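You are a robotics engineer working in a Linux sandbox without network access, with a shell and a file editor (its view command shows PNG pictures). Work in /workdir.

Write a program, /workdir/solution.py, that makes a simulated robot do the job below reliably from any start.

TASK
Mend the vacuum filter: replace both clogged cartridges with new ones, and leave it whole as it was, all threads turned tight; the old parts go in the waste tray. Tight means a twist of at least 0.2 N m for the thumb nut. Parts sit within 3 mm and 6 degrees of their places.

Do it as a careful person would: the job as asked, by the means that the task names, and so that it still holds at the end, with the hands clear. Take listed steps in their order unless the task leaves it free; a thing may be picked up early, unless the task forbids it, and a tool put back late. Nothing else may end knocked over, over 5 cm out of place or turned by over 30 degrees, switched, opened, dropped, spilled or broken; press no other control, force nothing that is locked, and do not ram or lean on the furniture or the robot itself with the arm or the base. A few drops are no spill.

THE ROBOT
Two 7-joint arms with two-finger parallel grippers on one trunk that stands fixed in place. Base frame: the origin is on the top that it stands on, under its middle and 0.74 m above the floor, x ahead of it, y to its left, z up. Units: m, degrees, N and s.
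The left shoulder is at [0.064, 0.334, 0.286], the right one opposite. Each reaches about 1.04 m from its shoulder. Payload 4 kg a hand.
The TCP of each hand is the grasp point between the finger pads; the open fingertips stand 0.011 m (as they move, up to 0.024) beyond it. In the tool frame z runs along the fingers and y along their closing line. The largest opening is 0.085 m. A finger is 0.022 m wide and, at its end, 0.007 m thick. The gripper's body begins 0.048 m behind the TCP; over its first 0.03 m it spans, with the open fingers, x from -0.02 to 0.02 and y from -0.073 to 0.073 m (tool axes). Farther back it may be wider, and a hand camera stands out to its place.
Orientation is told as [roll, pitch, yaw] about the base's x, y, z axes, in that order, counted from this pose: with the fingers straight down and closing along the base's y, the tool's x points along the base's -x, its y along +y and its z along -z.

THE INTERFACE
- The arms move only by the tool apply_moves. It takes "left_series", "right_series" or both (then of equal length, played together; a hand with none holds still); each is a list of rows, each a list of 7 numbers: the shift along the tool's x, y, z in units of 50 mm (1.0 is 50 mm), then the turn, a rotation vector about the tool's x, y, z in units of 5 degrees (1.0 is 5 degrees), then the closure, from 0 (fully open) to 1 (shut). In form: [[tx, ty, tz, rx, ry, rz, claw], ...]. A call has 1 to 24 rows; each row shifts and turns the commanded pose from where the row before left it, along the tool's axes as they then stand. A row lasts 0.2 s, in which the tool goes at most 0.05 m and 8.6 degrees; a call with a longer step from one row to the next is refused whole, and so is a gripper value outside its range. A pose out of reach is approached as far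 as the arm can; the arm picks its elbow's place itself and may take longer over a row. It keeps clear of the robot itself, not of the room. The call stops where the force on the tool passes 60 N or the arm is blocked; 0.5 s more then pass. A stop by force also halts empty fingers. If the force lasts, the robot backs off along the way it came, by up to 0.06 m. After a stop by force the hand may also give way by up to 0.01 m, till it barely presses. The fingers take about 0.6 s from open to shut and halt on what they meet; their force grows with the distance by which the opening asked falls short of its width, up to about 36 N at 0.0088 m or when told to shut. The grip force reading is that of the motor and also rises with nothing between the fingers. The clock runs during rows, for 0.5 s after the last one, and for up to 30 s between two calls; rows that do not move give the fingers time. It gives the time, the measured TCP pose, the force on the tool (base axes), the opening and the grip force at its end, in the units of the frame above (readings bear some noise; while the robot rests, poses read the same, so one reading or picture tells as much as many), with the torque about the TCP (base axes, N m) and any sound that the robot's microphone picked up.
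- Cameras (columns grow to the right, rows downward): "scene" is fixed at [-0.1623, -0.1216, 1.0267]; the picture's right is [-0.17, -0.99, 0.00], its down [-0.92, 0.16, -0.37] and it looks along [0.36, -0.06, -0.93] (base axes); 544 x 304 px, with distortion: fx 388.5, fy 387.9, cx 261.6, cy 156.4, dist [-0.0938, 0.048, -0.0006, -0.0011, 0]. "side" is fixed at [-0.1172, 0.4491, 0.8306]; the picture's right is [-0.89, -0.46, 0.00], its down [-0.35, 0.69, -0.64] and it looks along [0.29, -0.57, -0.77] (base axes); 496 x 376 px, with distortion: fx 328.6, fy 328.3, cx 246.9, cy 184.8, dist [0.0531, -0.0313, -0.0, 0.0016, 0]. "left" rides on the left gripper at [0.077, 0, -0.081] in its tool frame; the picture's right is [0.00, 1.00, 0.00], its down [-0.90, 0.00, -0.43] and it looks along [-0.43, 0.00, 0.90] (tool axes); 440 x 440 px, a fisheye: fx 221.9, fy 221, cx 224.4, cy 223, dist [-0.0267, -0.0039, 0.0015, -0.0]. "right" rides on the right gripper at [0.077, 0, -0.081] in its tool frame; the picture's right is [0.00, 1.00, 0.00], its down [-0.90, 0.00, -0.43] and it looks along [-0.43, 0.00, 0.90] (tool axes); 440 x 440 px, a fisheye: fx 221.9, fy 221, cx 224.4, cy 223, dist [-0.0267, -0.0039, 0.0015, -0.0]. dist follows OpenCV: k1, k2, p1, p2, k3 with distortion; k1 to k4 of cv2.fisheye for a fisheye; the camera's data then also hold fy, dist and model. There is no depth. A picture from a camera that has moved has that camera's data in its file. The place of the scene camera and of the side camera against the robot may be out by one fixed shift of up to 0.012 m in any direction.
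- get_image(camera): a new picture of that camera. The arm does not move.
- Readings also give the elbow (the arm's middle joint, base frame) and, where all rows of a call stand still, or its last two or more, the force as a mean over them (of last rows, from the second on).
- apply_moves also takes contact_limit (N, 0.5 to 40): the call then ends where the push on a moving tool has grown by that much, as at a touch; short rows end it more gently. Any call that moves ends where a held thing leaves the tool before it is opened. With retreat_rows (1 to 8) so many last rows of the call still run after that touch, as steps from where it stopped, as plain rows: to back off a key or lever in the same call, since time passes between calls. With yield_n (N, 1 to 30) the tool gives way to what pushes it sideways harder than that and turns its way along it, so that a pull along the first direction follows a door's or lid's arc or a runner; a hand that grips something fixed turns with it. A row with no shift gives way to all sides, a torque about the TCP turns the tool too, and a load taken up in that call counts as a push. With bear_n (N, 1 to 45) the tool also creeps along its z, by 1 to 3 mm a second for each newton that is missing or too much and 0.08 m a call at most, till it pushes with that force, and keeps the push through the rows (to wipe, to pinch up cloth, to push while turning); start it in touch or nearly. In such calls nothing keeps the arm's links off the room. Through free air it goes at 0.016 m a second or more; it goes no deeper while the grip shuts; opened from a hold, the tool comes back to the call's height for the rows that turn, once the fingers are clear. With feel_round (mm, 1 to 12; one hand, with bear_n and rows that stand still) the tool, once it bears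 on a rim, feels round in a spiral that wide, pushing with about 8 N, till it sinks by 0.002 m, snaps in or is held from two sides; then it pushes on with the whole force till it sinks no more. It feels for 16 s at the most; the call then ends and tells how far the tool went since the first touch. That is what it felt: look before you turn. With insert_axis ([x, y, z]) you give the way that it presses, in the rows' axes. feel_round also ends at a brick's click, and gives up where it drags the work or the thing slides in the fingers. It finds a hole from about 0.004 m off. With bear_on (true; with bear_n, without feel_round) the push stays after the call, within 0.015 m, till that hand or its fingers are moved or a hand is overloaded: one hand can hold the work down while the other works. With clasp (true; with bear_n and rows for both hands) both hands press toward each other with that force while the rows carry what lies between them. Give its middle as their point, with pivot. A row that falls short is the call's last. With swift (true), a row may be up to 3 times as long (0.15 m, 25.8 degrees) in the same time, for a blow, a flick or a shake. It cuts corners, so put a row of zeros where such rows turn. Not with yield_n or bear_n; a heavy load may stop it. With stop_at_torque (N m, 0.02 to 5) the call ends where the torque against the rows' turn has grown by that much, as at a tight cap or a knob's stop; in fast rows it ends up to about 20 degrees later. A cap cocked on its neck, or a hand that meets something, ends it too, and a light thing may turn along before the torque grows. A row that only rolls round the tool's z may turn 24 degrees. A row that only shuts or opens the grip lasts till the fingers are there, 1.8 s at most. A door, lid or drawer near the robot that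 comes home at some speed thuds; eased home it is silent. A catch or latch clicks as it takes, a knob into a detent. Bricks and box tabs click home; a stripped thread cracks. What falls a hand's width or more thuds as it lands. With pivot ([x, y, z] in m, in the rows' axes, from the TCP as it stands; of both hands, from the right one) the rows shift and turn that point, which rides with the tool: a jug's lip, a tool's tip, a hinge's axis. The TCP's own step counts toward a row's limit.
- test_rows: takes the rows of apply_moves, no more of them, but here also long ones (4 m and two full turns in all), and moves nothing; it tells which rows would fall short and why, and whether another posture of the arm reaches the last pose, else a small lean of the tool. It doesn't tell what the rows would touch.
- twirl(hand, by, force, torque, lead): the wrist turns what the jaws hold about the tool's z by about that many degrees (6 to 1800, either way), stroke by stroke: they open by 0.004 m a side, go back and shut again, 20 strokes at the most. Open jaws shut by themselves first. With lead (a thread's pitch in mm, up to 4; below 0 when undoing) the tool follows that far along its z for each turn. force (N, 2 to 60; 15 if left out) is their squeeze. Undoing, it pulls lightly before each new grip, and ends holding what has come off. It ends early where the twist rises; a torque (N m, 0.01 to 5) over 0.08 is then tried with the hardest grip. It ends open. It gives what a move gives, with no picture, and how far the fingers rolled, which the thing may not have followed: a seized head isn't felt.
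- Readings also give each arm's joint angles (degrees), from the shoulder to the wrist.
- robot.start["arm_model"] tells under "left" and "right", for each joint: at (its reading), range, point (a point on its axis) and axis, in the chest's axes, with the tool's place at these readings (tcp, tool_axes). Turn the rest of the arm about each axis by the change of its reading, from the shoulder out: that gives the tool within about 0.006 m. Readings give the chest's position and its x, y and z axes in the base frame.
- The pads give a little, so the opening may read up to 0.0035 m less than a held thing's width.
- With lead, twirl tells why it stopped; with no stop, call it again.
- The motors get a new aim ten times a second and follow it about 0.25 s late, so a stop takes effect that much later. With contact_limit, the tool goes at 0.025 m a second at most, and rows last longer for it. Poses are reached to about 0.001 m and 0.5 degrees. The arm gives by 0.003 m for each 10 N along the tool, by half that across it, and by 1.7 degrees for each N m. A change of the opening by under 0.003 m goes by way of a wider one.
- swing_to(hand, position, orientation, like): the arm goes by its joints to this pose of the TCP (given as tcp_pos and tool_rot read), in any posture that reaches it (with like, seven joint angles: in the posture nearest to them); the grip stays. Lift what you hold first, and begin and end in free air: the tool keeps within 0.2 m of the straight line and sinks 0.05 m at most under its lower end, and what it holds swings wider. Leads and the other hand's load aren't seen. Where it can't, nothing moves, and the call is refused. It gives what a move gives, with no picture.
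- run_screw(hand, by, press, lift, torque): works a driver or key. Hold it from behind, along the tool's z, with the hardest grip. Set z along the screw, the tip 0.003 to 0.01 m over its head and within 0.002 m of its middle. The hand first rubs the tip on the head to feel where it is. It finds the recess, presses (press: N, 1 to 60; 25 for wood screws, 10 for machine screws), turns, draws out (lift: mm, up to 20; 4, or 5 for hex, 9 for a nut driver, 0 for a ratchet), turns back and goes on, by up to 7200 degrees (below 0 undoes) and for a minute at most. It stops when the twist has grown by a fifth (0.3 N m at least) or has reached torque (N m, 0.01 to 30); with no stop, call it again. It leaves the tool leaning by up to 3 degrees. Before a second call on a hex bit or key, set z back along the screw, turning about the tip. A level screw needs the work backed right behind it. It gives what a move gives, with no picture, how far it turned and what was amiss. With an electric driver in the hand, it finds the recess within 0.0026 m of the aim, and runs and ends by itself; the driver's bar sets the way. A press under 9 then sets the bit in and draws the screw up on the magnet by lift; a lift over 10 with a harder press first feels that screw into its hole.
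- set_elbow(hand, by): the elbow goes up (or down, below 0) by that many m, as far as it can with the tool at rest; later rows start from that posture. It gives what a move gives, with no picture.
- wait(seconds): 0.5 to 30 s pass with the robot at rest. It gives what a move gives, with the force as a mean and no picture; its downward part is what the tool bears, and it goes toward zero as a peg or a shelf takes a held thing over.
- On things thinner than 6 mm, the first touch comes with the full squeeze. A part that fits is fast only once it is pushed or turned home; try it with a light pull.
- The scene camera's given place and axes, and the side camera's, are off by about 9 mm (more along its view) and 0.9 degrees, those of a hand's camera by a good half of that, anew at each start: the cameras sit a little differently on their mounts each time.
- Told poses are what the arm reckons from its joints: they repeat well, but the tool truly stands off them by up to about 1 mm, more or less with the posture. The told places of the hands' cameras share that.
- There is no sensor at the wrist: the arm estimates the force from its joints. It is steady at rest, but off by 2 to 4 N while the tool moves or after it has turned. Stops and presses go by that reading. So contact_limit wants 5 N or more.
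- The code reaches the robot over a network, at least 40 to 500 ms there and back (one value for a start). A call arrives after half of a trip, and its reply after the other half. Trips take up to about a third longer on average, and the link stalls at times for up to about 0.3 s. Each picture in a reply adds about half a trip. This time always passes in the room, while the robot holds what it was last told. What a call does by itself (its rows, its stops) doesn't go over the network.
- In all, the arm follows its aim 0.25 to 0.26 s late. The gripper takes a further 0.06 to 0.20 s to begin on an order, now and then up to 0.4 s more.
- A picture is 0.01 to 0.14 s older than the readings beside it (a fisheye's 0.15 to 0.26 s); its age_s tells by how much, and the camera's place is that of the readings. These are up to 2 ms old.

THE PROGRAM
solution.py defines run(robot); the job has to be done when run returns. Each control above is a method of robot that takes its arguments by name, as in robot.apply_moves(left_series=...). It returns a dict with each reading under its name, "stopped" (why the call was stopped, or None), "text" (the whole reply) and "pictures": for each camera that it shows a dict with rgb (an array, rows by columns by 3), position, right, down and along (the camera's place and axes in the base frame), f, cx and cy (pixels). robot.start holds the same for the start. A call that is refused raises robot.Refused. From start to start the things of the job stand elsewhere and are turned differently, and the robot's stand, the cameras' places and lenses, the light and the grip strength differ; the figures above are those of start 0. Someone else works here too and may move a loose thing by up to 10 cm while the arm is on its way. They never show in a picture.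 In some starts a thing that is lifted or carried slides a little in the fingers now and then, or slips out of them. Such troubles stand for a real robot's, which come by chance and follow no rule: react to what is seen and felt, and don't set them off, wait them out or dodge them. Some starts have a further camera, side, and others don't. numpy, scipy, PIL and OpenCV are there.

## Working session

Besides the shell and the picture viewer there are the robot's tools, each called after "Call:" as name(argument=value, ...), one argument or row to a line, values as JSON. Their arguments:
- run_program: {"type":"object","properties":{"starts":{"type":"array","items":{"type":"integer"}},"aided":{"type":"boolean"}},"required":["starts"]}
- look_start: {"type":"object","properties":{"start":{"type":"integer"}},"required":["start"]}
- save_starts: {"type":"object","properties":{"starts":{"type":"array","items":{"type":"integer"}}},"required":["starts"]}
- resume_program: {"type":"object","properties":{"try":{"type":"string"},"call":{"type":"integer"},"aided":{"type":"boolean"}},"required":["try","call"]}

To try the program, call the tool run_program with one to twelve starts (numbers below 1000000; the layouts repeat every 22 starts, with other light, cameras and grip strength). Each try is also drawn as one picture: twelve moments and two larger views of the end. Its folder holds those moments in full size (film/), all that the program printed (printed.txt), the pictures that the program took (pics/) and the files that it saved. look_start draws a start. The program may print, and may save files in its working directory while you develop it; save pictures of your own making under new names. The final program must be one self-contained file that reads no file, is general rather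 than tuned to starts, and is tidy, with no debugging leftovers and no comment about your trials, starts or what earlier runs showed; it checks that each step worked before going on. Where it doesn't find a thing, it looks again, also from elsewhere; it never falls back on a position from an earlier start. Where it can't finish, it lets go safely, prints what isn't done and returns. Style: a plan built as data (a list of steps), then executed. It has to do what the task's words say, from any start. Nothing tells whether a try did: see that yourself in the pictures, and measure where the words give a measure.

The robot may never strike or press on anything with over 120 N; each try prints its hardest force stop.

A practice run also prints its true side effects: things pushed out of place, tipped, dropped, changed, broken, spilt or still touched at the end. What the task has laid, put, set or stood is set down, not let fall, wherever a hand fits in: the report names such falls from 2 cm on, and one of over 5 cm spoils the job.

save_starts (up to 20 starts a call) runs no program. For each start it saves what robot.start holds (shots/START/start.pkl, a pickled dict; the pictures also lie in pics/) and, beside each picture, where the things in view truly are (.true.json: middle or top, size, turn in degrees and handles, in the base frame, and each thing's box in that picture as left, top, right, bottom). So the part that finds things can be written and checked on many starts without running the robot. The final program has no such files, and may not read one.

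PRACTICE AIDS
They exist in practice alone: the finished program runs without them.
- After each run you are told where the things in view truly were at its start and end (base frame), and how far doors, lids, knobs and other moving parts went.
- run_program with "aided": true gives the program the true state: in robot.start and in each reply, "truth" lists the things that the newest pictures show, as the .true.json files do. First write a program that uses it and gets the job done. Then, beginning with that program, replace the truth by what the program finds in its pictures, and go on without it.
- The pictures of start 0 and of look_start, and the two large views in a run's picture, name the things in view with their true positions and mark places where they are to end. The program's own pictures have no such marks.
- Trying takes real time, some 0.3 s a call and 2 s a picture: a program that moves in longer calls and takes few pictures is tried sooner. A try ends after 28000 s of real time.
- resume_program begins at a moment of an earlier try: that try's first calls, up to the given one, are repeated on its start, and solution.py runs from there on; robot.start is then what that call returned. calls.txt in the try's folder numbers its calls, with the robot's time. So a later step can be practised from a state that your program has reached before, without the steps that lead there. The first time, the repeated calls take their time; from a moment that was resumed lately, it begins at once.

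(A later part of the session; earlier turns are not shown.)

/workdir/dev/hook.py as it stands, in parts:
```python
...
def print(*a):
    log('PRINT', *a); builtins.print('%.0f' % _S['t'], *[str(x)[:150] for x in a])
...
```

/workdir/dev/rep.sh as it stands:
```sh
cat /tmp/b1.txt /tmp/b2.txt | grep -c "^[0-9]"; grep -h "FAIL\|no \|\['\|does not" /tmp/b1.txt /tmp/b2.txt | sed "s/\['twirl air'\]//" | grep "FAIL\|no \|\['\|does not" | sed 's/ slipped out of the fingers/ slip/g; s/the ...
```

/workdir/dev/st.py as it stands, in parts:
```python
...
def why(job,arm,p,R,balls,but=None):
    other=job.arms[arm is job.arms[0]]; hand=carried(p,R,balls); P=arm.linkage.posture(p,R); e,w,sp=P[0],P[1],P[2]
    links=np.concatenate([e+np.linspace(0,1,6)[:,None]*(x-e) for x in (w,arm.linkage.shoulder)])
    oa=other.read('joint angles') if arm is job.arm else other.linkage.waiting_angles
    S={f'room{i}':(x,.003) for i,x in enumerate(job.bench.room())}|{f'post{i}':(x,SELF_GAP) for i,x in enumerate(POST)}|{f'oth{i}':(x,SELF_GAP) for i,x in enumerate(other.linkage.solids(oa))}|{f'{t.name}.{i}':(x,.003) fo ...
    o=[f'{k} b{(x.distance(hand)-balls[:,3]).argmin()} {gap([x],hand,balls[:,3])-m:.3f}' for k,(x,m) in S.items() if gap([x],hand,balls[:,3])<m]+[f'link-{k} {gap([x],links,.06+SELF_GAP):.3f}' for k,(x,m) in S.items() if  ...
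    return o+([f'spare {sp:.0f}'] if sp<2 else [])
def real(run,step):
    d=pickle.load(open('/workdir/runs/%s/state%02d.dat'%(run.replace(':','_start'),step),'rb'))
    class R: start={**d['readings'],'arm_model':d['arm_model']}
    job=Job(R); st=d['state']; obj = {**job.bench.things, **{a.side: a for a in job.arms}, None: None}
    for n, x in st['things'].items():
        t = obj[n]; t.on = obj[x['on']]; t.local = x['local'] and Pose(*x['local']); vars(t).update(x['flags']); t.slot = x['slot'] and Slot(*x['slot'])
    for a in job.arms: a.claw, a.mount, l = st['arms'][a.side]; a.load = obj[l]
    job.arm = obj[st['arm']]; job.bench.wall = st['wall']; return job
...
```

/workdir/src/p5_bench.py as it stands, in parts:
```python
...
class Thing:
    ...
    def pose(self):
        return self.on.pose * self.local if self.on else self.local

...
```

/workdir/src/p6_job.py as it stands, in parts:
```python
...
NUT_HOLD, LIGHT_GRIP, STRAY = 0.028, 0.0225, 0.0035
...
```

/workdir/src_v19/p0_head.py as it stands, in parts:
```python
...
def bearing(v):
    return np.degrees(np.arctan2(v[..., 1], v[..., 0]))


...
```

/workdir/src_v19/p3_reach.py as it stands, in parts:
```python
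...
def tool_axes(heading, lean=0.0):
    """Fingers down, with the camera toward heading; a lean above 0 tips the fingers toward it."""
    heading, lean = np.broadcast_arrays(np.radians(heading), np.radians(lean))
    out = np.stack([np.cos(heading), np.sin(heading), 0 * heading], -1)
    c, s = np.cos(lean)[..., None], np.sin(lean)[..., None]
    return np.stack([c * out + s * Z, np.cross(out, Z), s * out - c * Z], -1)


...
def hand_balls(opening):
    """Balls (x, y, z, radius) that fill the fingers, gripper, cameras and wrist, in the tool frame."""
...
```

Call:
run_program(
  starts=[211,212,213,214,215,216,217,218,219,220,221],
  aided=true,
)

```text
start 211: the program ran to its end; ended at 1801 s after 976 calls; force stops 0; side effects: none; picture: runs/035_start211/film.png
truly, at the start (base frame, m): filter manifold middle [0.172, 0.088, 0.058], turned -76.0 degrees; new cartridge middle [0.039, -0.103, 0.028], turned -87.0 degrees; filter bowl middle [0.162, 0.129, 0.064], turned -76.0 degrees; new cartridge middle [0.124, -0.145, 0.028], turned -116.0 degrees; filter bowl middle [0.182, 0.047, 0.064], turned -76.0 degrees; filter yoke middle [0.172, 0.088, 0.104], turned -76.0 degrees; thumb nut middle [0.149, 0.179, 0.119], turned -76.0 degrees; thumb nut middle [0.195, -0.003, 0.119], turned -76.0 degrees; clogged cartridge middle [0.162, 0.129, 0.063], turned -76.0 degrees; clogged cartridge middle [0.182, 0.047, 0.063], turned -76.0 degrees; waste tray top [0.204, 0.343, 0.004], turned -96.0 degrees; leaflet middle [0.408, 0.174, 0.133], turned -87.0 degrees; door lever middle [0.464, 0.862, 0.281], turned to -0.0 degrees (shut 0.0, open 40.0); waste tray middle [0.204, 0.343, 0.015], turned -96.0 degrees
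truly, at the end (base frame, m): filter manifold middle [0.171, 0.087, 0.058], turned -77.0 degrees; new cartridge middle [0.161, 0.128, 0.063], turned -87.0 degrees; filter bowl middle [0.161, 0.128, 0.064], turned -95.0 degrees; new cartridge middle [0.18, 0.046, 0.063], turned -153.0 degrees; filter bowl middle [0.18, 0.046, 0.064], turned 148.0 degrees; filter yoke middle [0.17, 0.087, 0.104], turned -77.0 degrees; thumb nut middle [0.149, 0.178, 0.119], turned -145.0 degrees; thumb nut middle [0.192, -0.005, 0.119], turned 33.0 degrees; clogged cartridge middle [0.199, 0.304, 0.032], turned -106.0 degrees; clogged cartridge middle [0.205, 0.384, 0.032], turned 134.0 degrees; waste tray top [0.204, 0.344, 0.004], turned -96.0 degrees
truly, parts that move: door lever turns from 0 (shut) to 40 (open) degrees: -0 at the start, -0 to -0 on the way, -0 at the end; brown mailer left lid wing turns from 90 (shut) to 0 (open) degrees: 0 at the start, 0 to 0 on the way, 0 at the end; brown mailer left inner wall turns from 90 (shut) to 0 (open) degrees: 0 at the start, 0 to 0 on the way, 0 at the end; brown mailer left wall top turns from 90 (shut) to 0 (open) degrees: -0 at the start, -0 to -0 on the way, -0 at the end; brown mailer left outer wall turns from 90 (shut) to 0 (open) degrees: -0 at the start, -0 to -0 on the way, -0 at the end; brown mailer left front ear turns from 90 (shut) to 0 (open) degrees: -0 at the start, -0 to -0 on the way, -0 at the end; brown mailer left back ear turns from 90 (shut) to 0 (open) degrees: 0 at the start, 0 to 0 on the way, 0 at the end
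1132 put the yoke back: yoke slipped out of the fingers
1166 put the yoke back: yoke slipped out of the fingers
1703 nut 2 is tight: 0.40 N m
1783 nut 1 is tight: 0.53 N m
1801 The filter is mended. [] 80 views

start 212: the program ran to its end; ended at 3853 s after 1266 calls; force stops 0; side effects: none; picture: runs/035_start212/film.png
truly, at the start (base frame, m): filter manifold middle [0.183, 0.132, 0.058], turned -64.0 degrees; new cartridge middle [0.027, -0.101, 0.028], turned -114.0 degrees; filter bowl middle [0.165, 0.17, 0.064], turned -64.0 degrees; new cartridge middle [0.117, -0.235, 0.028], turned -109.0 degrees; filter bowl middle [0.202, 0.094, 0.064], turned -64.0 degrees; filter yoke middle [0.183, 0.132, 0.104], turned -64.0 degrees; thumb nut middle [0.142, 0.217, 0.119], turned -64.0 degrees; thumb nut middle [0.224, 0.047, 0.119], turned -64.0 degrees; clogged cartridge middle [0.165, 0.17, 0.063], turned -64.0 degrees; clogged cartridge middle [0.202, 0.094, 0.063], turned -64.0 degrees; waste tray top [0.21, 0.426, 0.004], turned -95.0 degrees; door lever middle [0.464, 0.861, 0.281], turned to -0.0 degrees (shut 0.0, open 40.0); leaflet middle [0.407, 0.235, 0.133], turned -88.0 degrees; waste tray middle [0.21, 0.426, 0.015], turned -95.0 degrees
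truly, at the end (base frame, m): filter manifold middle [0.182, 0.132, 0.058], turned -63.0 degrees; new cartridge middle [0.027, -0.101, 0.028], turned -114.0 degrees; filter bowl middle [0.163, 0.169, 0.064], turned -63.0 degrees; new cartridge middle [0.117, -0.235, 0.028], turned -109.0 degrees; filter bowl middle [0.2, 0.094, 0.064], turned -63.0 degrees; filter yoke middle [0.181, 0.132, 0.104], turned -63.0 degrees; thumb nut middle [0.14, 0.216, 0.125], turned 62.0 degrees; thumb nut middle [0.259, -0.049, 0.009], turned -127.0 degrees; clogged cartridge middle [0.163, 0.169, 0.063], turned -63.0 degrees; clogged cartridge middle [0.2, 0.094, 0.063], turned -63.0 degrees; waste tray top [0.21, 0.426, 0.004], turned -95.0 degrees; leaflet middle [0.407, 0.235, 0.133], turned -88.0 degrees; waste tray middle [0.21, 0.426, 0.015], turned -95.0 degrees
truly, parts that move: door lever turns from 0 (shut) to 40 (open) degrees: -0 at the start, -0 to -0 on the way, -0 at the end; brown mailer left inner wall turns from 90 (shut) to 0 (open) degrees: 0 at the start, 0 to 0 on the way, 0 at the end; brown mailer left outer wall turns from 90 (shut) to 0 (open) degrees: -0 at the start, -0 to -0 on the way, -0 at the end
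802 unscrew the second thumb nut: nut 2 does not come off
1075 unscrew the second thumb nut: nut 2 does not come off
1352 unscrew the second thumb nut: nut 2 does not come off
1628 unscrew the second thumb nut: nut 2 does not come off
1906 unscrew the second thumb nut: nut 2 does not come off
2191 unscrew the second thumb nut: nut 2 does not come off
2474 unscrew the second thumb nut: nut 2 does not come off
2752 unscrew the second thumb nut: nut 2 does not come off
3031 unscrew the second thumb nut: nut 2 does not come off
3301 unscrew the second thumb nut: nut 2 does not come off
3576 unscrew the second thumb nut: nut 2 does not come off
3851 unscrew the second thumb nut: nut 2 does not come off
3853 NOT DONE from unscrew the second thumb nut

start 213: the program ran to its end; ended at 1570 s after 895 calls; force stops 0; side effects: none; picture: runs/035_start213/film.png
truly, at the start (base frame, m): filter manifold middle [0.193, 0.012, 0.058], turned -60.0 degrees; new cartridge middle [0.161, -0.248, 0.028], turned -63.0 degrees; filter bowl middle [0.172, 0.048, 0.064], turned -60.0 degrees; new cartridge middle [0.029, -0.178, 0.028], turned -60.0 degrees; filter bowl middle [0.214, -0.025, 0.064], turned -60.0 degrees; filter yoke middle [0.193, 0.012, 0.104], turned -60.0 degrees; thumb nut middle [0.146, 0.094, 0.119], turned -60.0 degrees; thumb nut middle [0.24, -0.07, 0.119], turned -60.0 degrees; clogged cartridge middle [0.172, 0.048, 0.063], turned -60.0 degrees; clogged cartridge middle [0.214, -0.025, 0.063], turned -60.0 degrees; waste tray top [0.2, 0.296, 0.004], turned -77.0 degrees; leaflet middle [0.415, -0.008, 0.133], turned -90.0 degrees; waste tray middle [0.2, 0.296, 0.015], turned -77.0 degrees; door lever middle [0.464,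 0.762, 0.281], turned to -0.0 degrees (shut 0.0, open 40.0)
truly, at the end (base frame, m): filter manifold middle [0.196, 0.011, 0.058], turned -61.0 degrees; new cartridge middle [0.176, 0.048, 0.063], turned -92.0 degrees; filter bowl middle [0.175, 0.047, 0.064], turned -60.0 degrees; new cartridge middle [0.217, -0.026, 0.063], turned -105.0 degrees; filter bowl middle [0.216, -0.026, 0.064], turned 1.0 degrees; filter yoke middle [0.196, 0.011, 0.104], turned -61.0 degrees; thumb nut middle [0.15, 0.093, 0.119], turned 70.0 degrees; thumb nut middle [0.242, -0.071, 0.119], turned -170.0 degrees; clogged cartridge middle [0.191, 0.337, 0.032], turned -75.0 degrees; clogged cartridge middle [0.21, 0.259, 0.032], turned -106.0 degrees; waste tray top [0.2, 0.297, 0.004], turned -77.0 degrees; leaflet middle [0.415, -0.008, 0.133], turned -90.0 degrees
truly, parts that move: door lever turns from 0 (shut) to 40 (open) degrees: -0 at the start, -0 to -0 on the way, -0 at the end; brown mailer left inner wall turns from 90 (shut) to 0 (open) degrees: 0 at the start, 0 to 0 on the way, 0 at the end; brown mailer left wall top turns from 90 (shut) to 0 (open) degrees: -0 at the start, -0 to -0 on the way, -0 at the end
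1462 nut 2 is tight: 0.66 N m
1559 nut 1 is tight: 0.63 N m
1570 The filter is mended. [] 70 views

start 214: the program ran to its end; ended at 1842 s after 907 calls; force stops 0; side effects: none; picture: runs/035_start214/film.png
truly, at the start (base frame, m): filter manifold middle [0.189, -0.08, 0.058], turned -68.0 degrees; new cartridge middle [0.014, -0.175, 0.028], turned -73.0 degrees; filter bowl middle [0.173, -0.041, 0.064], turned -68.0 degrees; new cartridge middle [0.184, -0.368, 0.028], turned -121.0 degrees; filter bowl middle [0.204, -0.119, 0.064], turned -68.0 degrees; filter yoke middle [0.189, -0.08, 0.104], turned -68.0 degrees; thumb nut middle [0.154, 0.007, 0.119], turned -68.0 degrees; thumb nut middle [0.223, -0.168, 0.119], turned -68.0 degrees; clogged cartridge middle [0.173, -0.041, 0.063], turned -68.0 degrees; clogged cartridge middle [0.204, -0.119, 0.063], turned -68.0 degrees; waste tray top [0.189, 0.202, 0.004], turned -103.0 degrees; leaflet middle [0.398, -0.144, 0.133], turned -91.0 degrees; waste tray middle [0.189, 0.202, 0.015], turned -103.0 degrees
truly, at the end (base frame, m): filter manifold middle [0.186, -0.081, 0.058], turned -68.0 degrees; new cartridge middle [0.202, -0.12, 0.063], turned -132.0 degrees; filter bowl middle [0.171, -0.042, 0.064], turned -60.0 degrees; new cartridge middle [0.171, -0.042, 0.063], turned 164.0 degrees; filter bowl middle [0.202, -0.12, 0.064], turned -98.0 degrees; filter yoke middle [0.187, -0.081, 0.104], turned -68.0 degrees; thumb nut middle [0.151, 0.006, 0.119], turned 25.0 degrees; thumb nut middle [0.221, -0.168, 0.119], turned 105.0 degrees; clogged cartridge middle [0.197, 0.241, 0.032], turned -84.0 degrees; clogged cartridge middle [0.179, 0.162, 0.032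], turned -68.0 degrees; waste tray top [0.189, 0.202, 0.004], turned -103.0 degrees; leaflet middle [0.398, -0.144, 0.133], turned -91.0 degrees
truly, parts that move: door lever turns from 0 (shut) to 40 (open) degrees: -0 at the start, -0 to -0 on the way, -0 at the end
1023 put the first bowl back: bowl 1 has been moved
1734 nut 2 is tight: 0.64 N m
1826 nut 1 is tight: 0.38 N m
1841 The filter is mended. [] 78 views

start 215: the program ran to its end; ended at 1779 s after 937 calls; force stops 0; side effects: none; picture: runs/035_start215/film.png
truly, at the start (base frame, m): filter manifold middle [0.162, -0.076, 0.058], turned -92.0 degrees; new cartridge middle [-0.009, -0.18, 0.028], turned -66.0 degrees; filter bowl middle [0.163, -0.034, 0.064], turned -92.0 degrees; new cartridge middle [0.157, -0.349, 0.028], turned -122.0 degrees; filter bowl middle [0.161, -0.118, 0.064], turned -92.0 degrees; filter yoke middle [0.162, -0.076, 0.104], turned -92.0 degrees; thumb nut middle [0.164, 0.018, 0.119], turned -92.0 degrees; thumb nut middle [0.159, -0.17, 0.119], turned -92.0 degrees; clogged cartridge middle [0.163, -0.034, 0.063], turned -92.0 degrees; clogged cartridge middle [0.161, -0.118, 0.063], turned -92.0 degrees; waste tray top [0.312, 0.187, 0.004], turned -66.0 degrees; leaflet middle [0.379, -0.15, 0.133], turned -98.0 degrees; waste tray middle [0.312, 0.187, 0.015], turned -66.0 degrees
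truly, at the end (base frame, m): filter manifold middle [0.159, -0.073, 0.058], turned -92.0 degrees; new cartridge middle [0.158, -0.115, 0.063], turned -51.0 degrees; filter bowl middle [0.161, -0.031, 0.064], turned -93.0 degrees; new cartridge middle [0.162, -0.031, 0.063], turned 164.0 degrees; filter bowl middle [0.157, -0.115, 0.064], turned 177.0 degrees; filter yoke middle [0.159, -0.073, 0.104], turned -93.0 degrees; thumb nut middle [0.163, 0.021, 0.119], turned -10.0 degrees; thumb nut middle [0.155, -0.167, 0.119], turned 93.0 degrees; clogged cartridge middle [0.328, 0.151, 0.032], turned -91.0 degrees; clogged cartridge middle [0.293, 0.222, 0.032], turned -61.0 degrees; waste tray top [0.312, 0.187, 0.004], turned -66.0 degrees; waste tray middle [0.312, 0.187, 0.015], turned -66.0 degrees
truly, parts that move: door lever turns from 0 (shut) to 40 (open) degrees: -0 at the start, -0 to -0 on the way, -0 at the end
1637 nut 2 is tight: 0.43 N m
1764 nut 1 is tight: 0.50 N m
1779 The filter is mended. [] 74 views

start 216: the program ran to its end; ended at 1640 s after 976 calls; force stops 0; side effects: none; picture: runs/035_start216/film.png
truly, at the start (base frame, m): filter manifold middle [0.175, 0.089, 0.058], turned -80.0 degrees; new cartridge middle [0.181, -0.142, 0.028], turned -79.0 degrees; filter bowl middle [0.167, 0.13, 0.064], turned -80.0 degrees; new cartridge middle [-0.014, -0.109, 0.028], turned -126.0 degrees; filter bowl middle [0.182, 0.048, 0.064], turned -80.0 degrees; filter yoke middle [0.175, 0.089, 0.104], turned -80.0 degrees; thumb nut middle [0.158, 0.182, 0.119], turned -80.0 degrees; thumb nut middle [0.191, -0.003, 0.119], turned -80.0 degrees; clogged cartridge middle [0.167, 0.13, 0.063], turned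 -80.0 degrees; clogged cartridge middle [0.182, 0.048, 0.063], turned -80.0 degrees; waste tray top [0.267, 0.417, 0.004], turned -86.0 degrees; leaflet middle [0.416, 0.065, 0.133], turned -90.0 degrees; waste tray middle [0.267, 0.417, 0.015], turned -86.0 degrees; door lever middle [0.464, 0.862, 0.281], turned to -0.0 degrees (shut 0.0, open 40.0)
truly, at the end (base frame, m): filter manifold middle [0.173, 0.088, 0.058], turned -80.0 degrees; new cartridge middle [0.166, 0.129, 0.063], turned -79.0 degrees; filter bowl middle [0.166, 0.13, 0.064], turned -4.0 degrees; new cartridge middle [0.18, 0.047, 0.063], turned -127.0 degrees; filter bowl middle [0.18, 0.047, 0.064], turned -64.0 degrees; filter yoke middle [0.173, 0.089, 0.104], turned -80.0 degrees; thumb nut middle [0.157, 0.181, 0.119], turned -99.0 degrees; thumb nut middle [0.189, -0.005, 0.119], turned 104.0 degrees; clogged cartridge middle [0.265, 0.453, 0.032], turned -124.0 degrees; clogged cartridge middle [0.269, 0.377, 0.032], turned 86.0 degrees; waste tray top [0.267, 0.417, 0.004], turned -86.0 degrees; leaflet middle [0.416, 0.065, 0.133], turned -90.0 degrees
truly, parts that move: door lever turns from 0 (shut) to 40 (open) degrees: -0 at the start, -0 to -0 on the way, -0 at the end; brown mailer left back ear turns from 90 (shut) to 0 (open) degrees: 0 at the start, 0 to 0 on the way, 0 at the end; brown mailer left lid wing turns from 90 (shut) to 0 (open) degrees: 0 at the start, 0 to 0 on the way, 0 at the end
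1544 nut 2 is tight: 0.53 N m
1623 nut 1 is tight: 0.41 N m
1640 The filter is mended. [] 76 views

start 217: the program ran to its end; ended at 1580 s after 909 calls; force stops 0; side effects: none; picture: runs/035_start217/film.png
truly, at the start (base frame, m): filter manifold middle [0.179, 0.136, 0.058], turned -116.0 degrees; new cartridge middle [0.149, -0.109, 0.028], turned -55.0 degrees; filter bowl middle [0.198, 0.174, 0.064], turned -116.0 degrees; new cartridge middle [0.056, -0.169, 0.028], turned -88.0 degrees; filter bowl middle [0.161, 0.099, 0.064], turned -116.0 degrees; filter yoke middle [0.179, 0.136, 0.104], turned -116.0 degrees; thumb nut middle [0.221, 0.221, 0.119], turned -116.0 degrees; thumb nut middle [0.138, 0.052, 0.119], turned -116.0 degrees; clogged cartridge middle [0.198, 0.174, 0.063], turned -116.0 degrees; clogged cartridge middle [0.161, 0.099, 0.063], turned -116.0 degrees; waste tray top [0.228, 0.428, 0.004], turned -77.0 degrees; leaflet middle [0.412, 0.087, 0.133], turned -88.0 degrees; door lever middle [0.464, 0.862, 0.281], turned to -0.0 degrees (shut 0.0, open 40.0); waste tray middle [0.228, 0.428, 0.015], turned -77.0 degrees
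truly, at the end (base frame, m): filter manifold middle [0.184, 0.136, 0.058], turned -114.0 degrees; new cartridge middle [0.167, 0.098, 0.063], turned -22.0 degrees; filter bowl middle [0.201, 0.174, 0.064], turned -85.0 degrees; new cartridge middle [0.201, 0.174, 0.063], turned -71.0 degrees; filter bowl middle [0.167, 0.097, 0.064], turned -130.0 degrees; filter yoke middle [0.184, 0.136, 0.104], turned -114.0 degrees; thumb nut middle [0.222, 0.221, 0.119], turned -53.0 degrees; thumb nut middle [0.145, 0.05, 0.119], turned 4.0 degrees; clogged cartridge middle [0.22, 0.462, 0.032], turned -41.0 degrees; clogged cartridge middle [0.237, 0.386, 0.032], turned 123.0 degrees; waste tray top [0.228, 0.428, 0.004], turned -77.0 degrees; leaflet middle [0.412, 0.087, 0.133], turned -88.0 degrees
truly, parts that move: door lever turns from 0 (shut) to 40 (open) degrees: -0 at the start, -0 to -0 on the way, -0 at the end; brown mailer left inner wall turns from 90 (shut) to 0 (open) degrees: 0 at the start, 0 to 0 on the way, 0 at the end; brown mailer left wall top turns from 90 (shut) to 0 (open) degrees: -0 at the start, -0 to -0 on the way, -0 at the end; brown mailer left outer wall turns from 90 (shut) to 0 (open) degrees: -0 at the start, -0 to -0 on the way, -0 at the end; brown mailer left lid wing turns from 90 (shut) to 0 (open) degrees: 0 at the start, 0 to 0 on the way, 0 at the end; brown mailer left front ear turns from 90 (shut) to 0 (open) degrees: -0 at the start, -0 to -0 on the way, -0 at the end; brown mailer left back ear turns from 90 (shut) to 0 (open) degrees: 0 at the start, 0 to 0 on the way, 0 at the end
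613 put the first clogged cartridge in the tray: tray has been moved
1486 nut 2 is tight: 0.32 N m
1564 nut 1 is tight: 0.52 N m
1580 The filter is mended. [] 77 views

start 218: the program ran to its end; ended at 1972 s after 1108 calls; force stops 0; side effects: none; picture: runs/035_start218/film.png
truly, at the start (base frame, m): filter manifold middle [0.146, -0.093, 0.058], turned -85.0 degrees; new cartridge middle [-0.056, -0.219, 0.028], turned -125.0 degrees; filter bowl middle [0.142, -0.051, 0.064], turned -85.0 degrees; new cartridge middle [-0.064, -0.303, 0.028], turned -103.0 degrees; filter bowl middle [0.15, -0.134, 0.064], turned -85.0 degrees; filter yoke middle [0.146, -0.093, 0.104], turned -85.0 degrees; thumb nut middle [0.137, 0.001, 0.119], turned -85.0 degrees; thumb nut middle [0.155, -0.186, 0.119], turned -85.0 degrees; clogged cartridge middle [0.142, -0.051, 0.063], turned -85.0 degrees; clogged cartridge middle [0.15, -0.134, 0.063], turned -85.0 degrees; waste tray top [0.126, 0.165, 0.004], turned -111.0 degrees; leaflet middle [0.324, -0.17, 0.133], turned -89.0 degrees
truly, at the end (base frame, m): filter manifold middle [0.143, -0.093, 0.058], turned -83.0 degrees; new cartridge middle [0.138, -0.051, 0.063], turned 162.0 degrees; filter bowl middle [0.138, -0.051, 0.064], turned -143.0 degrees; new cartridge middle [0.148, -0.134, 0.063], turned -107.0 degrees; filter bowl middle [0.148, -0.135, 0.064], turned 23.0 degrees; filter yoke middle [0.143, -0.093, 0.104], turned -83.0 degrees; thumb nut middle [0.13, 0.0, 0.119], turned -29.0 degrees; thumb nut middle [0.155, -0.186, 0.119], turned 68.0 degrees; clogged cartridge middle [0.142, 0.204, 0.032], turned -160.0 degrees; clogged cartridge middle [0.113, 0.127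, 0.032], turned -85.0 degrees; waste tray top [0.126, 0.165, 0.004], turned -111.0 degrees; waste tray middle [0.126, 0.165, 0.015], turned -111.0 degrees; leaflet middle [0.324, -0.17, 0.133], turned -89.0 degrees
truly, parts that move: door lever turns from 0 (shut) to 40 (open) degrees: -0 at the start, -0 to -0 on the way, -0 at the end; door turns from 0 (shut) to 100 (open) degrees: 0 at the start, 0 to 0 on the way, 0 at the end
850 fit the first new cartridge: new cartridge 1 is not where it was
1803 nut 2 is tight: 0.54 N m
1959 nut 1 is tight: 0.53 N m
1972 The filter is mended. [] 85 views

start 219: the program ran to its end; ended at 1902 s after 1073 calls; force stops 0; side effects: none; picture: runs/035_start219/film.png
truly, at the start (base frame, m): filter manifold middle [0.164, 0.101, 0.058], turned -98.0 degrees; new cartridge middle [0.161, -0.107, 0.028], turned -65.0 degrees; filter bowl middle [0.17, 0.143, 0.064], turned -98.0 degrees; new cartridge middle [0.06, -0.096, 0.028], turned -60.0 degrees; filter bowl middle [0.158, 0.06, 0.064], turned -98.0 degrees; filter yoke middle [0.164, 0.101, 0.104], turned -98.0 degrees; thumb nut middle [0.177, 0.194, 0.119], turned -98.0 degrees; thumb nut middle [0.15, 0.008, 0.119], turned -98.0 degrees; clogged cartridge middle [0.17, 0.143, 0.063], turned -98.0 degrees; clogged cartridge middle [0.158, 0.06, 0.063], turned -98.0 degrees; waste tray top [0.237, 0.389, 0.004], turned -122.0 degrees; leaflet middle [0.411, 0.055, 0.133], turned -88.0 degrees; door lever middle [0.464, 0.861, 0.281], turned to -0.0 degrees (shut 0.0, open 40.0); waste tray middle [0.237, 0.389, 0.015], turned -122.0 degrees
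truly, at the end (base frame, m): filter manifold middle [0.165, 0.099, 0.058], turned -102.0 degrees; new cartridge middle [0.173, 0.14, 0.063], turned -8.0 degrees; filter bowl middle [0.173, 0.14, 0.064], turned -87.0 degrees; new cartridge middle [0.156, 0.058, 0.063], turned -78.0 degrees; filter bowl middle [0.156, 0.058, 0.064], turned 18.0 degrees; filter yoke middle [0.165, 0.099, 0.104], turned -102.0 degrees; thumb nut middle [0.184, 0.191, 0.119], turned -92.0 degrees; thumb nut middle [0.146, 0.007, 0.119], turned -56.0 degrees; clogged cartridge middle [0.258, 0.424, 0.032], turned -144.0 degrees; clogged cartridge middle [0.211, 0.355, 0.032], turned 52.0 degrees; waste tray top [0.237, 0.389, 0.004], turned -122.0 degrees; leaflet middle [0.411, 0.055, 0.133], turned -88.0 degrees
truly, parts that move: door lever turns from 0 (shut) to 40 (open) degrees: -0 at the start, -0 to -0 on the way, -0 at the end; brown mailer left lid wing turns from 90 (shut) to 0 (open) degrees: 0 at the start, 0 to 0 on the way, 0 at the end; brown mailer left inner wall turns from 90 (shut) to 0 (open) degrees: 0 at the start, 0 to 0 on the way, 0 at the end; brown mailer left wall top turns from 90 (shut) to 0 (open) degrees: -0 at the start, -0 to -0 on the way, -0 at the end; brown mailer left outer wall turns from 90 (shut) to 0 (open) degrees: -0 at the start, -0 to -0 on the way, -0 at the end; brown mailer left back ear turns from 90 (shut) to 0 (open) degrees: 0 at the start, 0 to 0 on the way, 0 at the end
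1769 nut 2 is tight: 0.43 N m
1891 nut 1 is tight: 0.68 N m
1902 The filter is mended. [] 76 views

start 220: the program ran to its end; ended at 2014 s after 1174 calls; force stops 0; side effects: none; picture: runs/035_start220/film.png
truly, at the start (base frame, m): filter manifold middle [0.163, -0.109, 0.058], turned -101.0 degrees; new cartridge middle [-0.025, -0.242, 0.028], turned -100.0 degrees; filter bowl middle [0.171, -0.068, 0.064], turned -101.0 degrees; new cartridge middle [0.023, -0.42, 0.028], turned -100.0 degrees; filter bowl middle [0.154, -0.15, 0.064], turned -101.0 degrees; filter yoke middle [0.163, -0.109, 0.104], turned -101.0 degrees; thumb nut middle [0.181, -0.017, 0.119], turned -101.0 degrees; thumb nut middle [0.144, -0.201, 0.119], turned -101.0 degrees; clogged cartridge middle [0.171, -0.068, 0.063], turned -101.0 degrees; clogged cartridge middle [0.154, -0.15, 0.063], turned -101.0 degrees; waste tray top [0.073, 0.167, 0.004], turned -62.0 degrees; leaflet middle [0.353, -0.171, 0.133], turned -92.0 degrees
truly, at the end (base frame, m): filter manifold middle [0.164, -0.108, 0.058], turned -102.0 degrees; new cartridge middle [0.173, -0.067, 0.063], turned -162.0 degrees; filter bowl middle [0.172, -0.067, 0.064], turned -87.0 degrees; new cartridge middle [0.155, -0.149, 0.063], turned 140.0 degrees; filter bowl middle [0.155, -0.149, 0.064], turned -117.0 degrees; filter yoke middle [0.164, -0.108, 0.104], turned -102.0 degrees; thumb nut middle [0.183, -0.016, 0.119], turned -40.0 degrees; thumb nut middle [0.144, -0.2, 0.119], turned -15.0 degrees; clogged cartridge middle [0.054, 0.202, 0.032], turned 93.0 degrees; clogged cartridge middle [0.093, 0.131, 0.032], turned 154.0 degrees; waste tray top [0.073, 0.167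, 0.004], turned -62.0 degrees; waste tray middle [0.073, 0.167, 0.015], turned -62.0 degrees; leaflet middle [0.353, -0.171, 0.133], turned -92.0 degrees
truly, parts that move: door lever turns from 0 (shut) to 40 (open) degrees: -0 at the start, -0 to -0 on the way, -0 at the end
1868 nut 2 is tight: 0.52 N m
1996 nut 1 is tight: 0.43 N m
2013 The filter is mended. [] 86 views

start 221: the program ran to its end; ended at 1575 s after 913 calls; force stops 0; side effects: none; picture: runs/035_start221/film.png
truly, at the start (base frame, m): filter manifold middle [0.194, 0.024, 0.058], turned -75.0 degrees; new cartridge middle [0.02, -0.117, 0.028], turned -103.0 degrees; filter bowl middle [0.183, 0.064, 0.064], turned -75.0 degrees; new cartridge middle [0.137, -0.267, 0.028], turned -70.0 degrees; filter bowl middle [0.205, -0.017, 0.064], turned -75.0 degrees; filter yoke middle [0.194, 0.024, 0.104], turned -75.0 degrees; thumb nut middle [0.169, 0.114, 0.119], turned -75.0 degrees; thumb nut middle [0.218, -0.067, 0.119], turned -75.0 degrees; clogged cartridge middle [0.183, 0.064, 0.063], turned -75.0 degrees; clogged cartridge middle [0.205, -0.017, 0.063], turned -75.0 degrees; waste tray top [0.189, 0.34, 0.004], turned -82.0 degrees; door lever middle [0.464, 0.761, 0.281], turned to -0.0 degrees (shut 0.0, open 40.0); leaflet middle [0.41, 0.088, 0.133], turned -92.0 degrees; waste tray middle [0.189, 0.34, 0.015], turned -82.0 degrees
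truly, at the end (base frame, m): filter manifold middle [0.194, 0.019, 0.058], turned -75.0 degrees; new cartridge middle [0.205, -0.022, 0.063], turned -103.0 degrees; filter bowl middle [0.184, 0.059, 0.064], turned -135.0 degrees; new cartridge middle [0.184, 0.059, 0.063], turned -56.0 degrees; filter bowl middle [0.206, -0.021, 0.064], turned -60.0 degrees; filter yoke middle [0.194, 0.019, 0.104], turned -75.0 degrees; thumb nut middle [0.169, 0.11, 0.119], turned 33.0 degrees; thumb nut middle [0.219, -0.071, 0.119], turned 172.0 degrees; clogged cartridge middle [0.182, 0.38, 0.032], turned -90.0 degrees; clogged cartridge middle [0.191, 0.306, 0.032], turned 150.0 degrees; waste tray top [0.189, 0.34, 0.004], turned -82.0 degrees; leaflet middle [0.41, 0.088, 0.133], turned -92.0 degrees
truly, parts that move: door lever turns from 0 (shut) to 40 (open) degrees: -0 at the start, -0 to -0 on the way, -0 at the end; brown mailer left inner wall turns from 90 (shut) to 0 (open) degrees: 0 at the start, 0 to 0 on the way, 0 at the end
1487 nut 2 is tight: 0.63 N m
1559 nut 1 is tight: 0.52 N m
1575 The filter is mended. [] 76 views
```

```bash
cd /workdir/dev; sh rep.sh | grep "FAIL\|^[0-9]*$\|does not"; grep "twirl" ../runs/035_start212/log.txt | head -14 | cut -c1-330; grep -c twirl ../runs/035_start212/log.txt; awk '$1>520 && $1<580' ../runs/035_start212/log.txt | cut -c1-220 | head -24
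```

```text
273
2 20 FAIL takes 1 cpu 92 [dropped nut 1 [0.046 0.049 0.009] 0 ]; nut 1 slip; 11x NOHAND nut 1 
5 12 OK takes 7 cpu 37 [dropped bowl 2 [0.101 0.059 0.034] 180 ]; bowl 2 slip; bowl 2 does not get to the bench 
9 19 FAIL takes 1 cpu 63 [dropped yoke [0.112 0.109 0.006] 0 ]; yoke slip; 11x NOHAND yoke 
14 11 FAIL takes 11 cpu 190 [dropped bowl 1 [ 0.248 -0.054 0.028] 90 ]; bowl 1 slip; miss bowl 1; nut 1 mv; 9x miss bowl 1 ['hand-bowl 1@take/take_up/open_to']
15 10 FAIL takes 1 cpu 53 [dropped yoke [0.056 0.019 0.006] 0 ]; yoke slip; miss yoke; 10x NOHAND yoke 
15 19 FAIL takes 1 cpu 72 [dropped yoke [0.094 0.066 0.006] 0 ]; yoke slip; 11x NOHAND yoke 
16 12 FAIL takes 1 cpu 25 [dropped bowl 2 [0.084 0.001 0.028] 90 ]; bowl 2 slip; 11x NOHAND bowl 2 
17 10 FAIL takes 1 cpu 46 [dropped yoke [0.076 0.025 0.006] 0 ]; yoke slip; 11x NOHAND yoke 
20 10 FAIL takes 2 cpu 48 [dropped yoke [0.19 0.151 0.006] 0 ]; yoke slip; 11x NOHAND yoke 
21 10 FAIL takes 3 cpu 65 [dropped yoke [ 0.086 -0.014 0.006] 0 ]; yoke slip; miss yoke; 10x NOHAND yoke 
  153.8    #63 twirl hand=left by=-170.0 lead=-1.0 force=30 -> [0.2251, 0.0476, 0.1387] [0.0, 0.0, 138.8] [-0.9, -0.1, -1.2] [-0.04, 0.03, -0.29] 0.0399 ['fingers rolled: -170.0', 'strokes: 3'] 
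  249.2    #106 twirl hand=left by=-170.0 lead=-1.0 force=30 -> [0.2248, 0.047, 0.1439] [0.1, -0.2, 139.9] [-1.9, -0.6, -0.5] [0.13, 0.08, 0.06] 0.0391 ['fingers rolled: -170.0', 'strokes: 2'] 
  264.3    #111 twirl hand=left by=-170.0 lead=-1.0 force=30 -> [0.2241, 0.048, 0.1496] [-0.2, -0.1, 139.9] [-0.5, -1.6, -1.3] [0.31, 0.11, -0.09] 0.027 ['fingers rolled: -170.0', 'strokes: 2', 'stopped: it has come off its thread and is still held'] 
  341.1    #159 twirl hand=right by=-60.0 lead=-1.0 force=30 -> [0.1422, 0.2168, 0.1379] [0.1, 0.1, 171.0] [-0.3, 0.2, 0.6] [0.04, 0.01, 0.04] 0.0407 ['fingers rolled: -60.0', 'strokes: 1'] 
  555.1    #327 twirl hand=right by=-60.0 lead=-1.0 force=30 -> [0.141, 0.216, 0.1436] [0.0, 0.3, 171.6] [-0.9, 0.3, -0.3] [-0.02, -0.01, 0.13] 0.0403 ['fingers rolled: -60.0', 'strokes: 1'] 
  573.3    #332 twirl hand=right by=-60.10049728585112 lead=-1.0 force=30 -> [0.1405, 0.2163, 0.1437] [0.2, 0.2, 170.3] [0.0, -0.5, -0.9] [0.14, 0.13, 0.15] 0.0403 ['fingers rolled: -60.0', 'strokes: 2'] 
  591.8    #338 twirl hand=right by=-60.0 lead=-1.0 force=30 -> [0.1402, 0.2162, 0.1435] [0.1, -0.1, 170.2] [0.1, 1.8, -0.2] [-0.2, 0.16, 0.15] 0.038 ['fingers rolled: -60.0', 'strokes: 2'] 
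  609.0    #342 twirl hand=right by=-60.0 lead=-1.0 force=30 -> [0.1399, 0.2164, 0.1438] [0.1, 0.1, 170.7] [0.1, -0.5, -0.3] [0.03, 0.06, -0.01] 0.0395 ['fingers rolled: -60.0', 'strokes: 2'] 
  624.5    #344 twirl hand=right by=-60.0 lead=-1.0 force=30 -> [0.1402, 0.2161, 0.1441] [0.2, 0.1, 170.7] [-0.5, -0.1, -0.8] [0.08, -0.04, 0.07] 0.0403 ['fingers rolled: -60.0', 'strokes: 2'] 
  641.3    #348 twirl hand=right by=-60.0 lead=-1.0 force=30 -> [0.14, 0.2159, 0.1442] [0.2, 0.2, 170.4] [-0.3, 0.9, -0.7] [-0.04, 0.05, 0.04] 0.038 ['fingers rolled: -60.0', 'strokes: 2'] 
  659.2    #353 twirl hand=right by=-60.0 lead=-1.0 force=30 -> [0.1403, 0.216, 0.1439] [-0.2, -0.5, 170.5] [-0.5, 0.0, -1.1] [0.06, 0.03, 0.03] 0.0395 ['fingers rolled: -60.0', 'strokes: 2'] 
  677.5    #358 twirl hand=right by=-60.0 lead=-1.0 force=30 -> [0.1397, 0.216, 0.1438] [-0.4, 0.0, 170.7] [-1.0, 0.2, -1.1] [0.08, -0.02, 0.05] 0.0403 ['fingers rolled: -60.0', 'strokes: 2'] 
  695.2    #363 twirl hand=right by=-60.0 lead=-1.0 force=30 -> [0.1396, 0.2158, 0.1445] [0.2, 0.2, 170.6] [-1.1, 0.4, -0.4] [0.0, -0.11, 0.0] 0.038 ['fingers rolled: -60.0', 'strokes: 2'] 
  711.5    #366 twirl hand=right by=-60.0 lead=-1.0 force=30 -> [0.1398, 0.216, 0.1442] [0.0, 0.2, 170.7] [-0.6, -0.5, -0.9] [0.06, 0.03, 0.06] 0.0407 ['fingers rolled: -60.0', 'strokes: 2'] 
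195
  521.1    #304 apply_moves right_series=2 rows [0.0, 0.0, 0.0, 0.0, 0.0, 0.0, 0.74] -> [0.1404, 0.2171, 0.1423] [0.5, 0.4, 111.1] [-3.8, 0.2, 0.7] [-0.24, 0.2, -0.01] 0.0247  
  522.4    #305 apply_moves right_series=3 rows [0.0, 0.0, -0.0, 0.0, 0.0, -4.0, 0.74] -> [0.1399, 0.2164, 0.1426] [0.4, 0.0, 171.2] [-1.9, 0.0, 1.1] [-0.15, 0.32, 0.01] 0.0247  
  524.0    #306 apply_moves right_series=2 rows [0.0, 0.0, 0.0, 0.0, 0.0, 0.0, 0.52] -> [0.1399, 0.2164, 0.1425] [0.5, 0.0, 171.1] [1.8, 2.0, -0.5] [-0.2, 0.43, 0.09] 0.0414  
  525.4    #307 apply_moves right_series=3 rows [0.0, 0.0, 0.0, 0.0, 0.0, 3.98, 0.52] -> [0.1425, 0.2176, 0.1423] [0.3, 0.0, 111.3] [0.2, -0.9, -0.6] [0.08, 0.07, 0.05] 0.0414  
  526.2    #308 apply_moves right_series=1 rows [0.01, 0.0, -0.0, 0.03, 0.0, -0.0, 0.52] -> [0.1429, 0.2175, 0.142] [0.3, 0.1, 111.6] [0.4, -0.8, -0.5] [0.0, 0.13, 0.05] 0.0414  
  527.0    #309 apply_moves right_series=1 rows [0.0, 0.0, -0.0, 0.03, -0.01, 0.03, 0.52] -> [0.1432, 0.2164, 0.1431] [-0.2, 0.2, 111.6] [0.1, -0.1, -0.7] [-0.16, 0.06, 0.02] 0.0414  
  527.9    #310 apply_moves right_series=1 rows [-0.01, 0.0, 0.01, -0.02, -0.02, 0.03, 0.52] -> [0.1428, 0.2174, 0.1419] [-0.2, 0.2, 111.1] [-0.4, -0.4, -0.2] [-0.05, -0.01, 0.02] 0.0414  
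  529.6    #311 apply_moves right_series=2 rows [0.0, 0.0, 0.0, 0.0, 0.0, 0.0, 0.74] -> [0.1405, 0.2167, 0.1424] [0.1, 0.3, 111.3] [-3.2, -1.3, 0.3] [0.02, -0.22, 0.11] 0.027  
  531.0    #312 apply_moves right_series=3 rows [0.0, 0.0, -0.0, 0.0, 0.0, -4.0, 0.74] -> [0.1402, 0.2162, 0.1425] [0.2, -0.3, 171.4] [-4.1, -1.8, -0.4] [-0.08, 0.09, 0.1] 0.027  
  532.6    #313 apply_moves right_series=2 rows [0.0, 0.0, 0.0, 0.0, 0.0, 0.0, 0.52] -> [0.1401, 0.2162, 0.1425] [0.1, -0.3, 171.5] [-0.1, -0.2, -0.7] [0.02, 0.09, 0.11] 0.0407  
  534.0    #314 apply_moves right_series=3 rows [0.0, 0.0, 0.0, 0.0, 0.0, 4.0, 0.52] -> [0.1426, 0.2168, 0.1422] [0.2, -0.2, 110.8] [-1.4, 0.7, -2.1] [-0.11, -0.11, 0.0] 0.0407  
  535.2    #315 apply_moves right_series=2 rows [0.0, 0.0, 0.0, 0.0, 0.0, 0.0, 0.74] -> [0.1406, 0.2165, 0.1425] [0.2, -0.1, 111.1] [-3.8, -0.1, -0.3] [-0.25, -0.01, 0.06] 0.027  
  536.5    #316 apply_moves right_series=3 rows [0.0, 0.0, -0.0, 0.0, 0.0, -4.0, 0.74] -> [0.1404, 0.2164, 0.1427] [0.3, -0.3, 171.1] [-4.8, -3.4, -0.4] [-0.08, 0.01, 0.06] 0.027  
  538.2    #317 apply_moves right_series=2 rows [0.0, 0.0, 0.0, 0.0, 0.0, 0.0, 0.52] -> [0.1404, 0.2163, 0.1427] [0.3, -0.3, 171.1] [-1.0, 0.1, -1.6] [0.03, 0.01, 0.08] 0.0407  
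  539.5    #318 apply_moves right_series=3 rows [0.0, 0.0, 0.0, 0.0, 0.0, 3.98, 0.52] -> [0.1421, 0.2172, 0.1424] [0.1, -0.3, 111.5] [-1.6, -0.1, -1.2] [-0.04, -0.23, -0.08] 0.0407  
  540.4    #319 apply_moves right_series=1 rows [0.0, -0.0, -0.0, 0.01, 0.03, 0.0, 0.52] -> [0.1426, 0.2174, 0.1426] [0.2, 0.3, 111.7] [-1.5, -0.1, -1.2] [-0.05, -0.14, 0.02] 0.0407  
  541.4    #320 apply_moves right_series=1 rows [0.0, 0.0, -0.0, 0.02, -0.03, 0.02, 0.52] -> [0.1432, 0.2169, 0.1432] [-0.2, 0.1, 111.3] [-0.9, 0.0, -1.7] [-0.07, -0.12, -0.07] 0.0407  
  542.3    #321 apply_moves right_series=1 rows [-0.0, 0.01, 0.01, -0.02, -0.01, -0.02, 0.52] -> [0.142, 0.2168, 0.142] [-0.1, 0.1, 111.3] [-0.7, 0.1, -1.6] [-0.11, -0.08, 0.01] 0.0407  
  543.7    #322 apply_moves right_series=2 rows [0.0, 0.0, 0.0, 0.0, 0.0, 0.0, 0.74] -> [0.1407, 0.2161, 0.1429] [0.1, 0.2, 111.4] [-2.9, -3.8, -0.3] [-0.03, -0.04, -0.06] 0.0247  
  545.2    #323 apply_moves right_series=3 rows [0.0, 0.0, -0.0, 0.0, 0.0, -4.0, 0.74] -> [0.1408, 0.2162, 0.143] [0.3, -0.2, 171.8] [-2.3, -3.3, 0.3] [0.11, 0.12, 0.07] 0.0247  
  546.5    #324 apply_moves right_series=2 rows [0.0, 0.0, 0.0, 0.0, 0.0, 0.0, 0.52] -> [0.1427, 0.2167, 0.1428] [0.1, 0.3, 171.3] [0.0, 0.0, -0.1] [-0.01, 0.1, 0.09] 0.0414  
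  547.8    #325 apply_moves right_series=3 rows [0.0, 0.0, 0.0, 0.0, 0.0, 3.99, 0.52] -> [0.1422, 0.2175, 0.1431] [0.1, -0.2, 111.5] [-1.3, 1.1, -0.2] [-0.16, -0.18, -0.01] 0.0414  
  548.6    #326 apply_moves right_series=1 rows [0.01, -0.0, 0.0, 0.01, 0.02, 0.0, 0.52] -> [0.1425, 0.2172, 0.1427] [0.1, -0.1, 111.8] [-1.4, 0.6, 0.0] [-0.12, -0.18, 0.02] 0.0414  
  555.1    #327 twirl hand=right by=-60.0 lead=-1.0 force=30 -> [0.141, 0.216, 0.1436] [0.0, 0.3, 171.6] [-0.9, 0.3, -0.3] [-0.02, -0.01, 0.13] 0.0403 ['fingers rolled: -60.0', 'strokes: 1'] 
```

```bash
cd /workdir/dev; grep -h "twirl.*come off its" ../runs/0*/log.txt | grep -o "by=[-0-9]*\|rolled: [-0-9]*\|strokes: [0-9]*" | paste - - - | sort | uniq -c | sort -k2,2 | head -40; python3 - <<'E'
from st import *
job=real('035:212',9); nut=job.bench.things['nut 2']
for arm in job.arms:
    p=nut.pose(NUT_HOLD*Z); ahead=bearing(p-arm.linkage.foot); print(arm.side,ahead)
    for tw in range(-160,161,10 if arm.side=='right' else 80):
        R=tool_axes(ahead+tw); print(tw,why(job,arm,p,R,hand_balls(nut.gape),nut),why(job,arm,np.r_[p[:2],.2],R,hand_balls(nut.gape),nut))
E
```

```text
      1 by=-117	rolled: -118	strokes: 2
      2 by=-120	rolled: -120	strokes: 2
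      1 by=-1200	rolled: -441	strokes: 4
      1 by=-1200	rolled: -530	strokes: 4
      2 by=-1200	rolled: -720	strokes: 5
      7 by=-1200	rolled: -540	strokes: 4
      1 by=-130	rolled: -131	strokes: 2
      2 by=-130	rolled: -130	strokes: 2
      1 by=-152	rolled: -153	strokes: 2
      6 by=-160	rolled: -160	strokes: 2
      1 by=-168	rolled: -169	strokes: 2
      1 by=-170	rolled: -170	strokes: 3
     94 by=-170	rolled: -170	strokes: 2
right 81.53243624406386
-160 ['spare -0'] ['spare -0']
-150 [] []
-140 [] []
-130 [] []
-120 [] []
-110 [] []
-100 [] []
-90 [] []
-80 [] []
-70 [] []
-60 [] []
-50 [] []
-40 [] []
-30 ['oth1 b13 -0.002'] []
-20 ['oth1 b13 -0.011'] []
-10 ['oth1 b13 -0.015'] []
0 ['oth1 b13 -0.015', 'oth2 b13 -0.001'] ['oth1 b20 -0.009']
10 ['oth1 b13 -0.013', 'oth2 b13 -0.005'] ['oth1 b20 -0.022']
20 ['oth0 b20 -0.006', 'oth1 b13 -0.009', 'oth2 b13 -0.007'] ['oth0 b20 -0.006', 'oth1 b20 -0.036', 'oth2 b20 -0.011']
30 ['oth0 b20 -0.015', 'oth1 b6 -0.011', 'oth2 b13 -0.006'] ['oth0 b20 -0.015', 'oth1 b20 -0.035', 'oth2 b20 -0.021']
40 ['oth0 b20 -0.020', 'oth1 b6 -0.015', 'oth2 b13 -0.002'] ['oth0 b20 -0.020', 'oth1 b20 -0.031', 'oth2 b20 -0.026']
50 ['oth0 b20 -0.019', 'oth1 b6 -0.015', 'oth2 b6 -0.001'] ['oth0 b20 -0.019', 'oth1 b20 -0.024', 'oth2 b20 -0.026']
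60 ['oth0 b20 -0.014', 'oth1 b6 -0.013', 'oth2 b6 -0.005'] ['oth0 b20 -0.014', 'oth1 b20 -0.016', 'oth2 b20 -0.022']
70 ['oth0 b20 -0.004', 'oth1 b6 -0.009', 'oth2 b6 -0.007'] ['oth0 b20 -0.004', 'oth1 b20 -0.006', 'oth2 b20 -0.013']
80 ['oth1 b6 -0.004', 'oth2 b6 -0.006'] ['oth2 b20 -0.002']
90 ['oth2 b6 -0.002'] []
100 [] []
110 [] []
120 [] []
130 [] []
140 [] []
150 [] []
160 ['spare 0'] ['spare 0']
left -54.34803269366656
-160 ['col b20 -0.010', 'spare -6'] ['col b20 -0.010', 'spare -2']
-80 ['spare -6'] ['spare -2']
0 ['spare -6'] ['spare -2']
80 ['spare -6'] ['spare -2']
160 ['col b20 -0.010', 'spare -6'] ['col b20 -0.010', 'spare -2']
```

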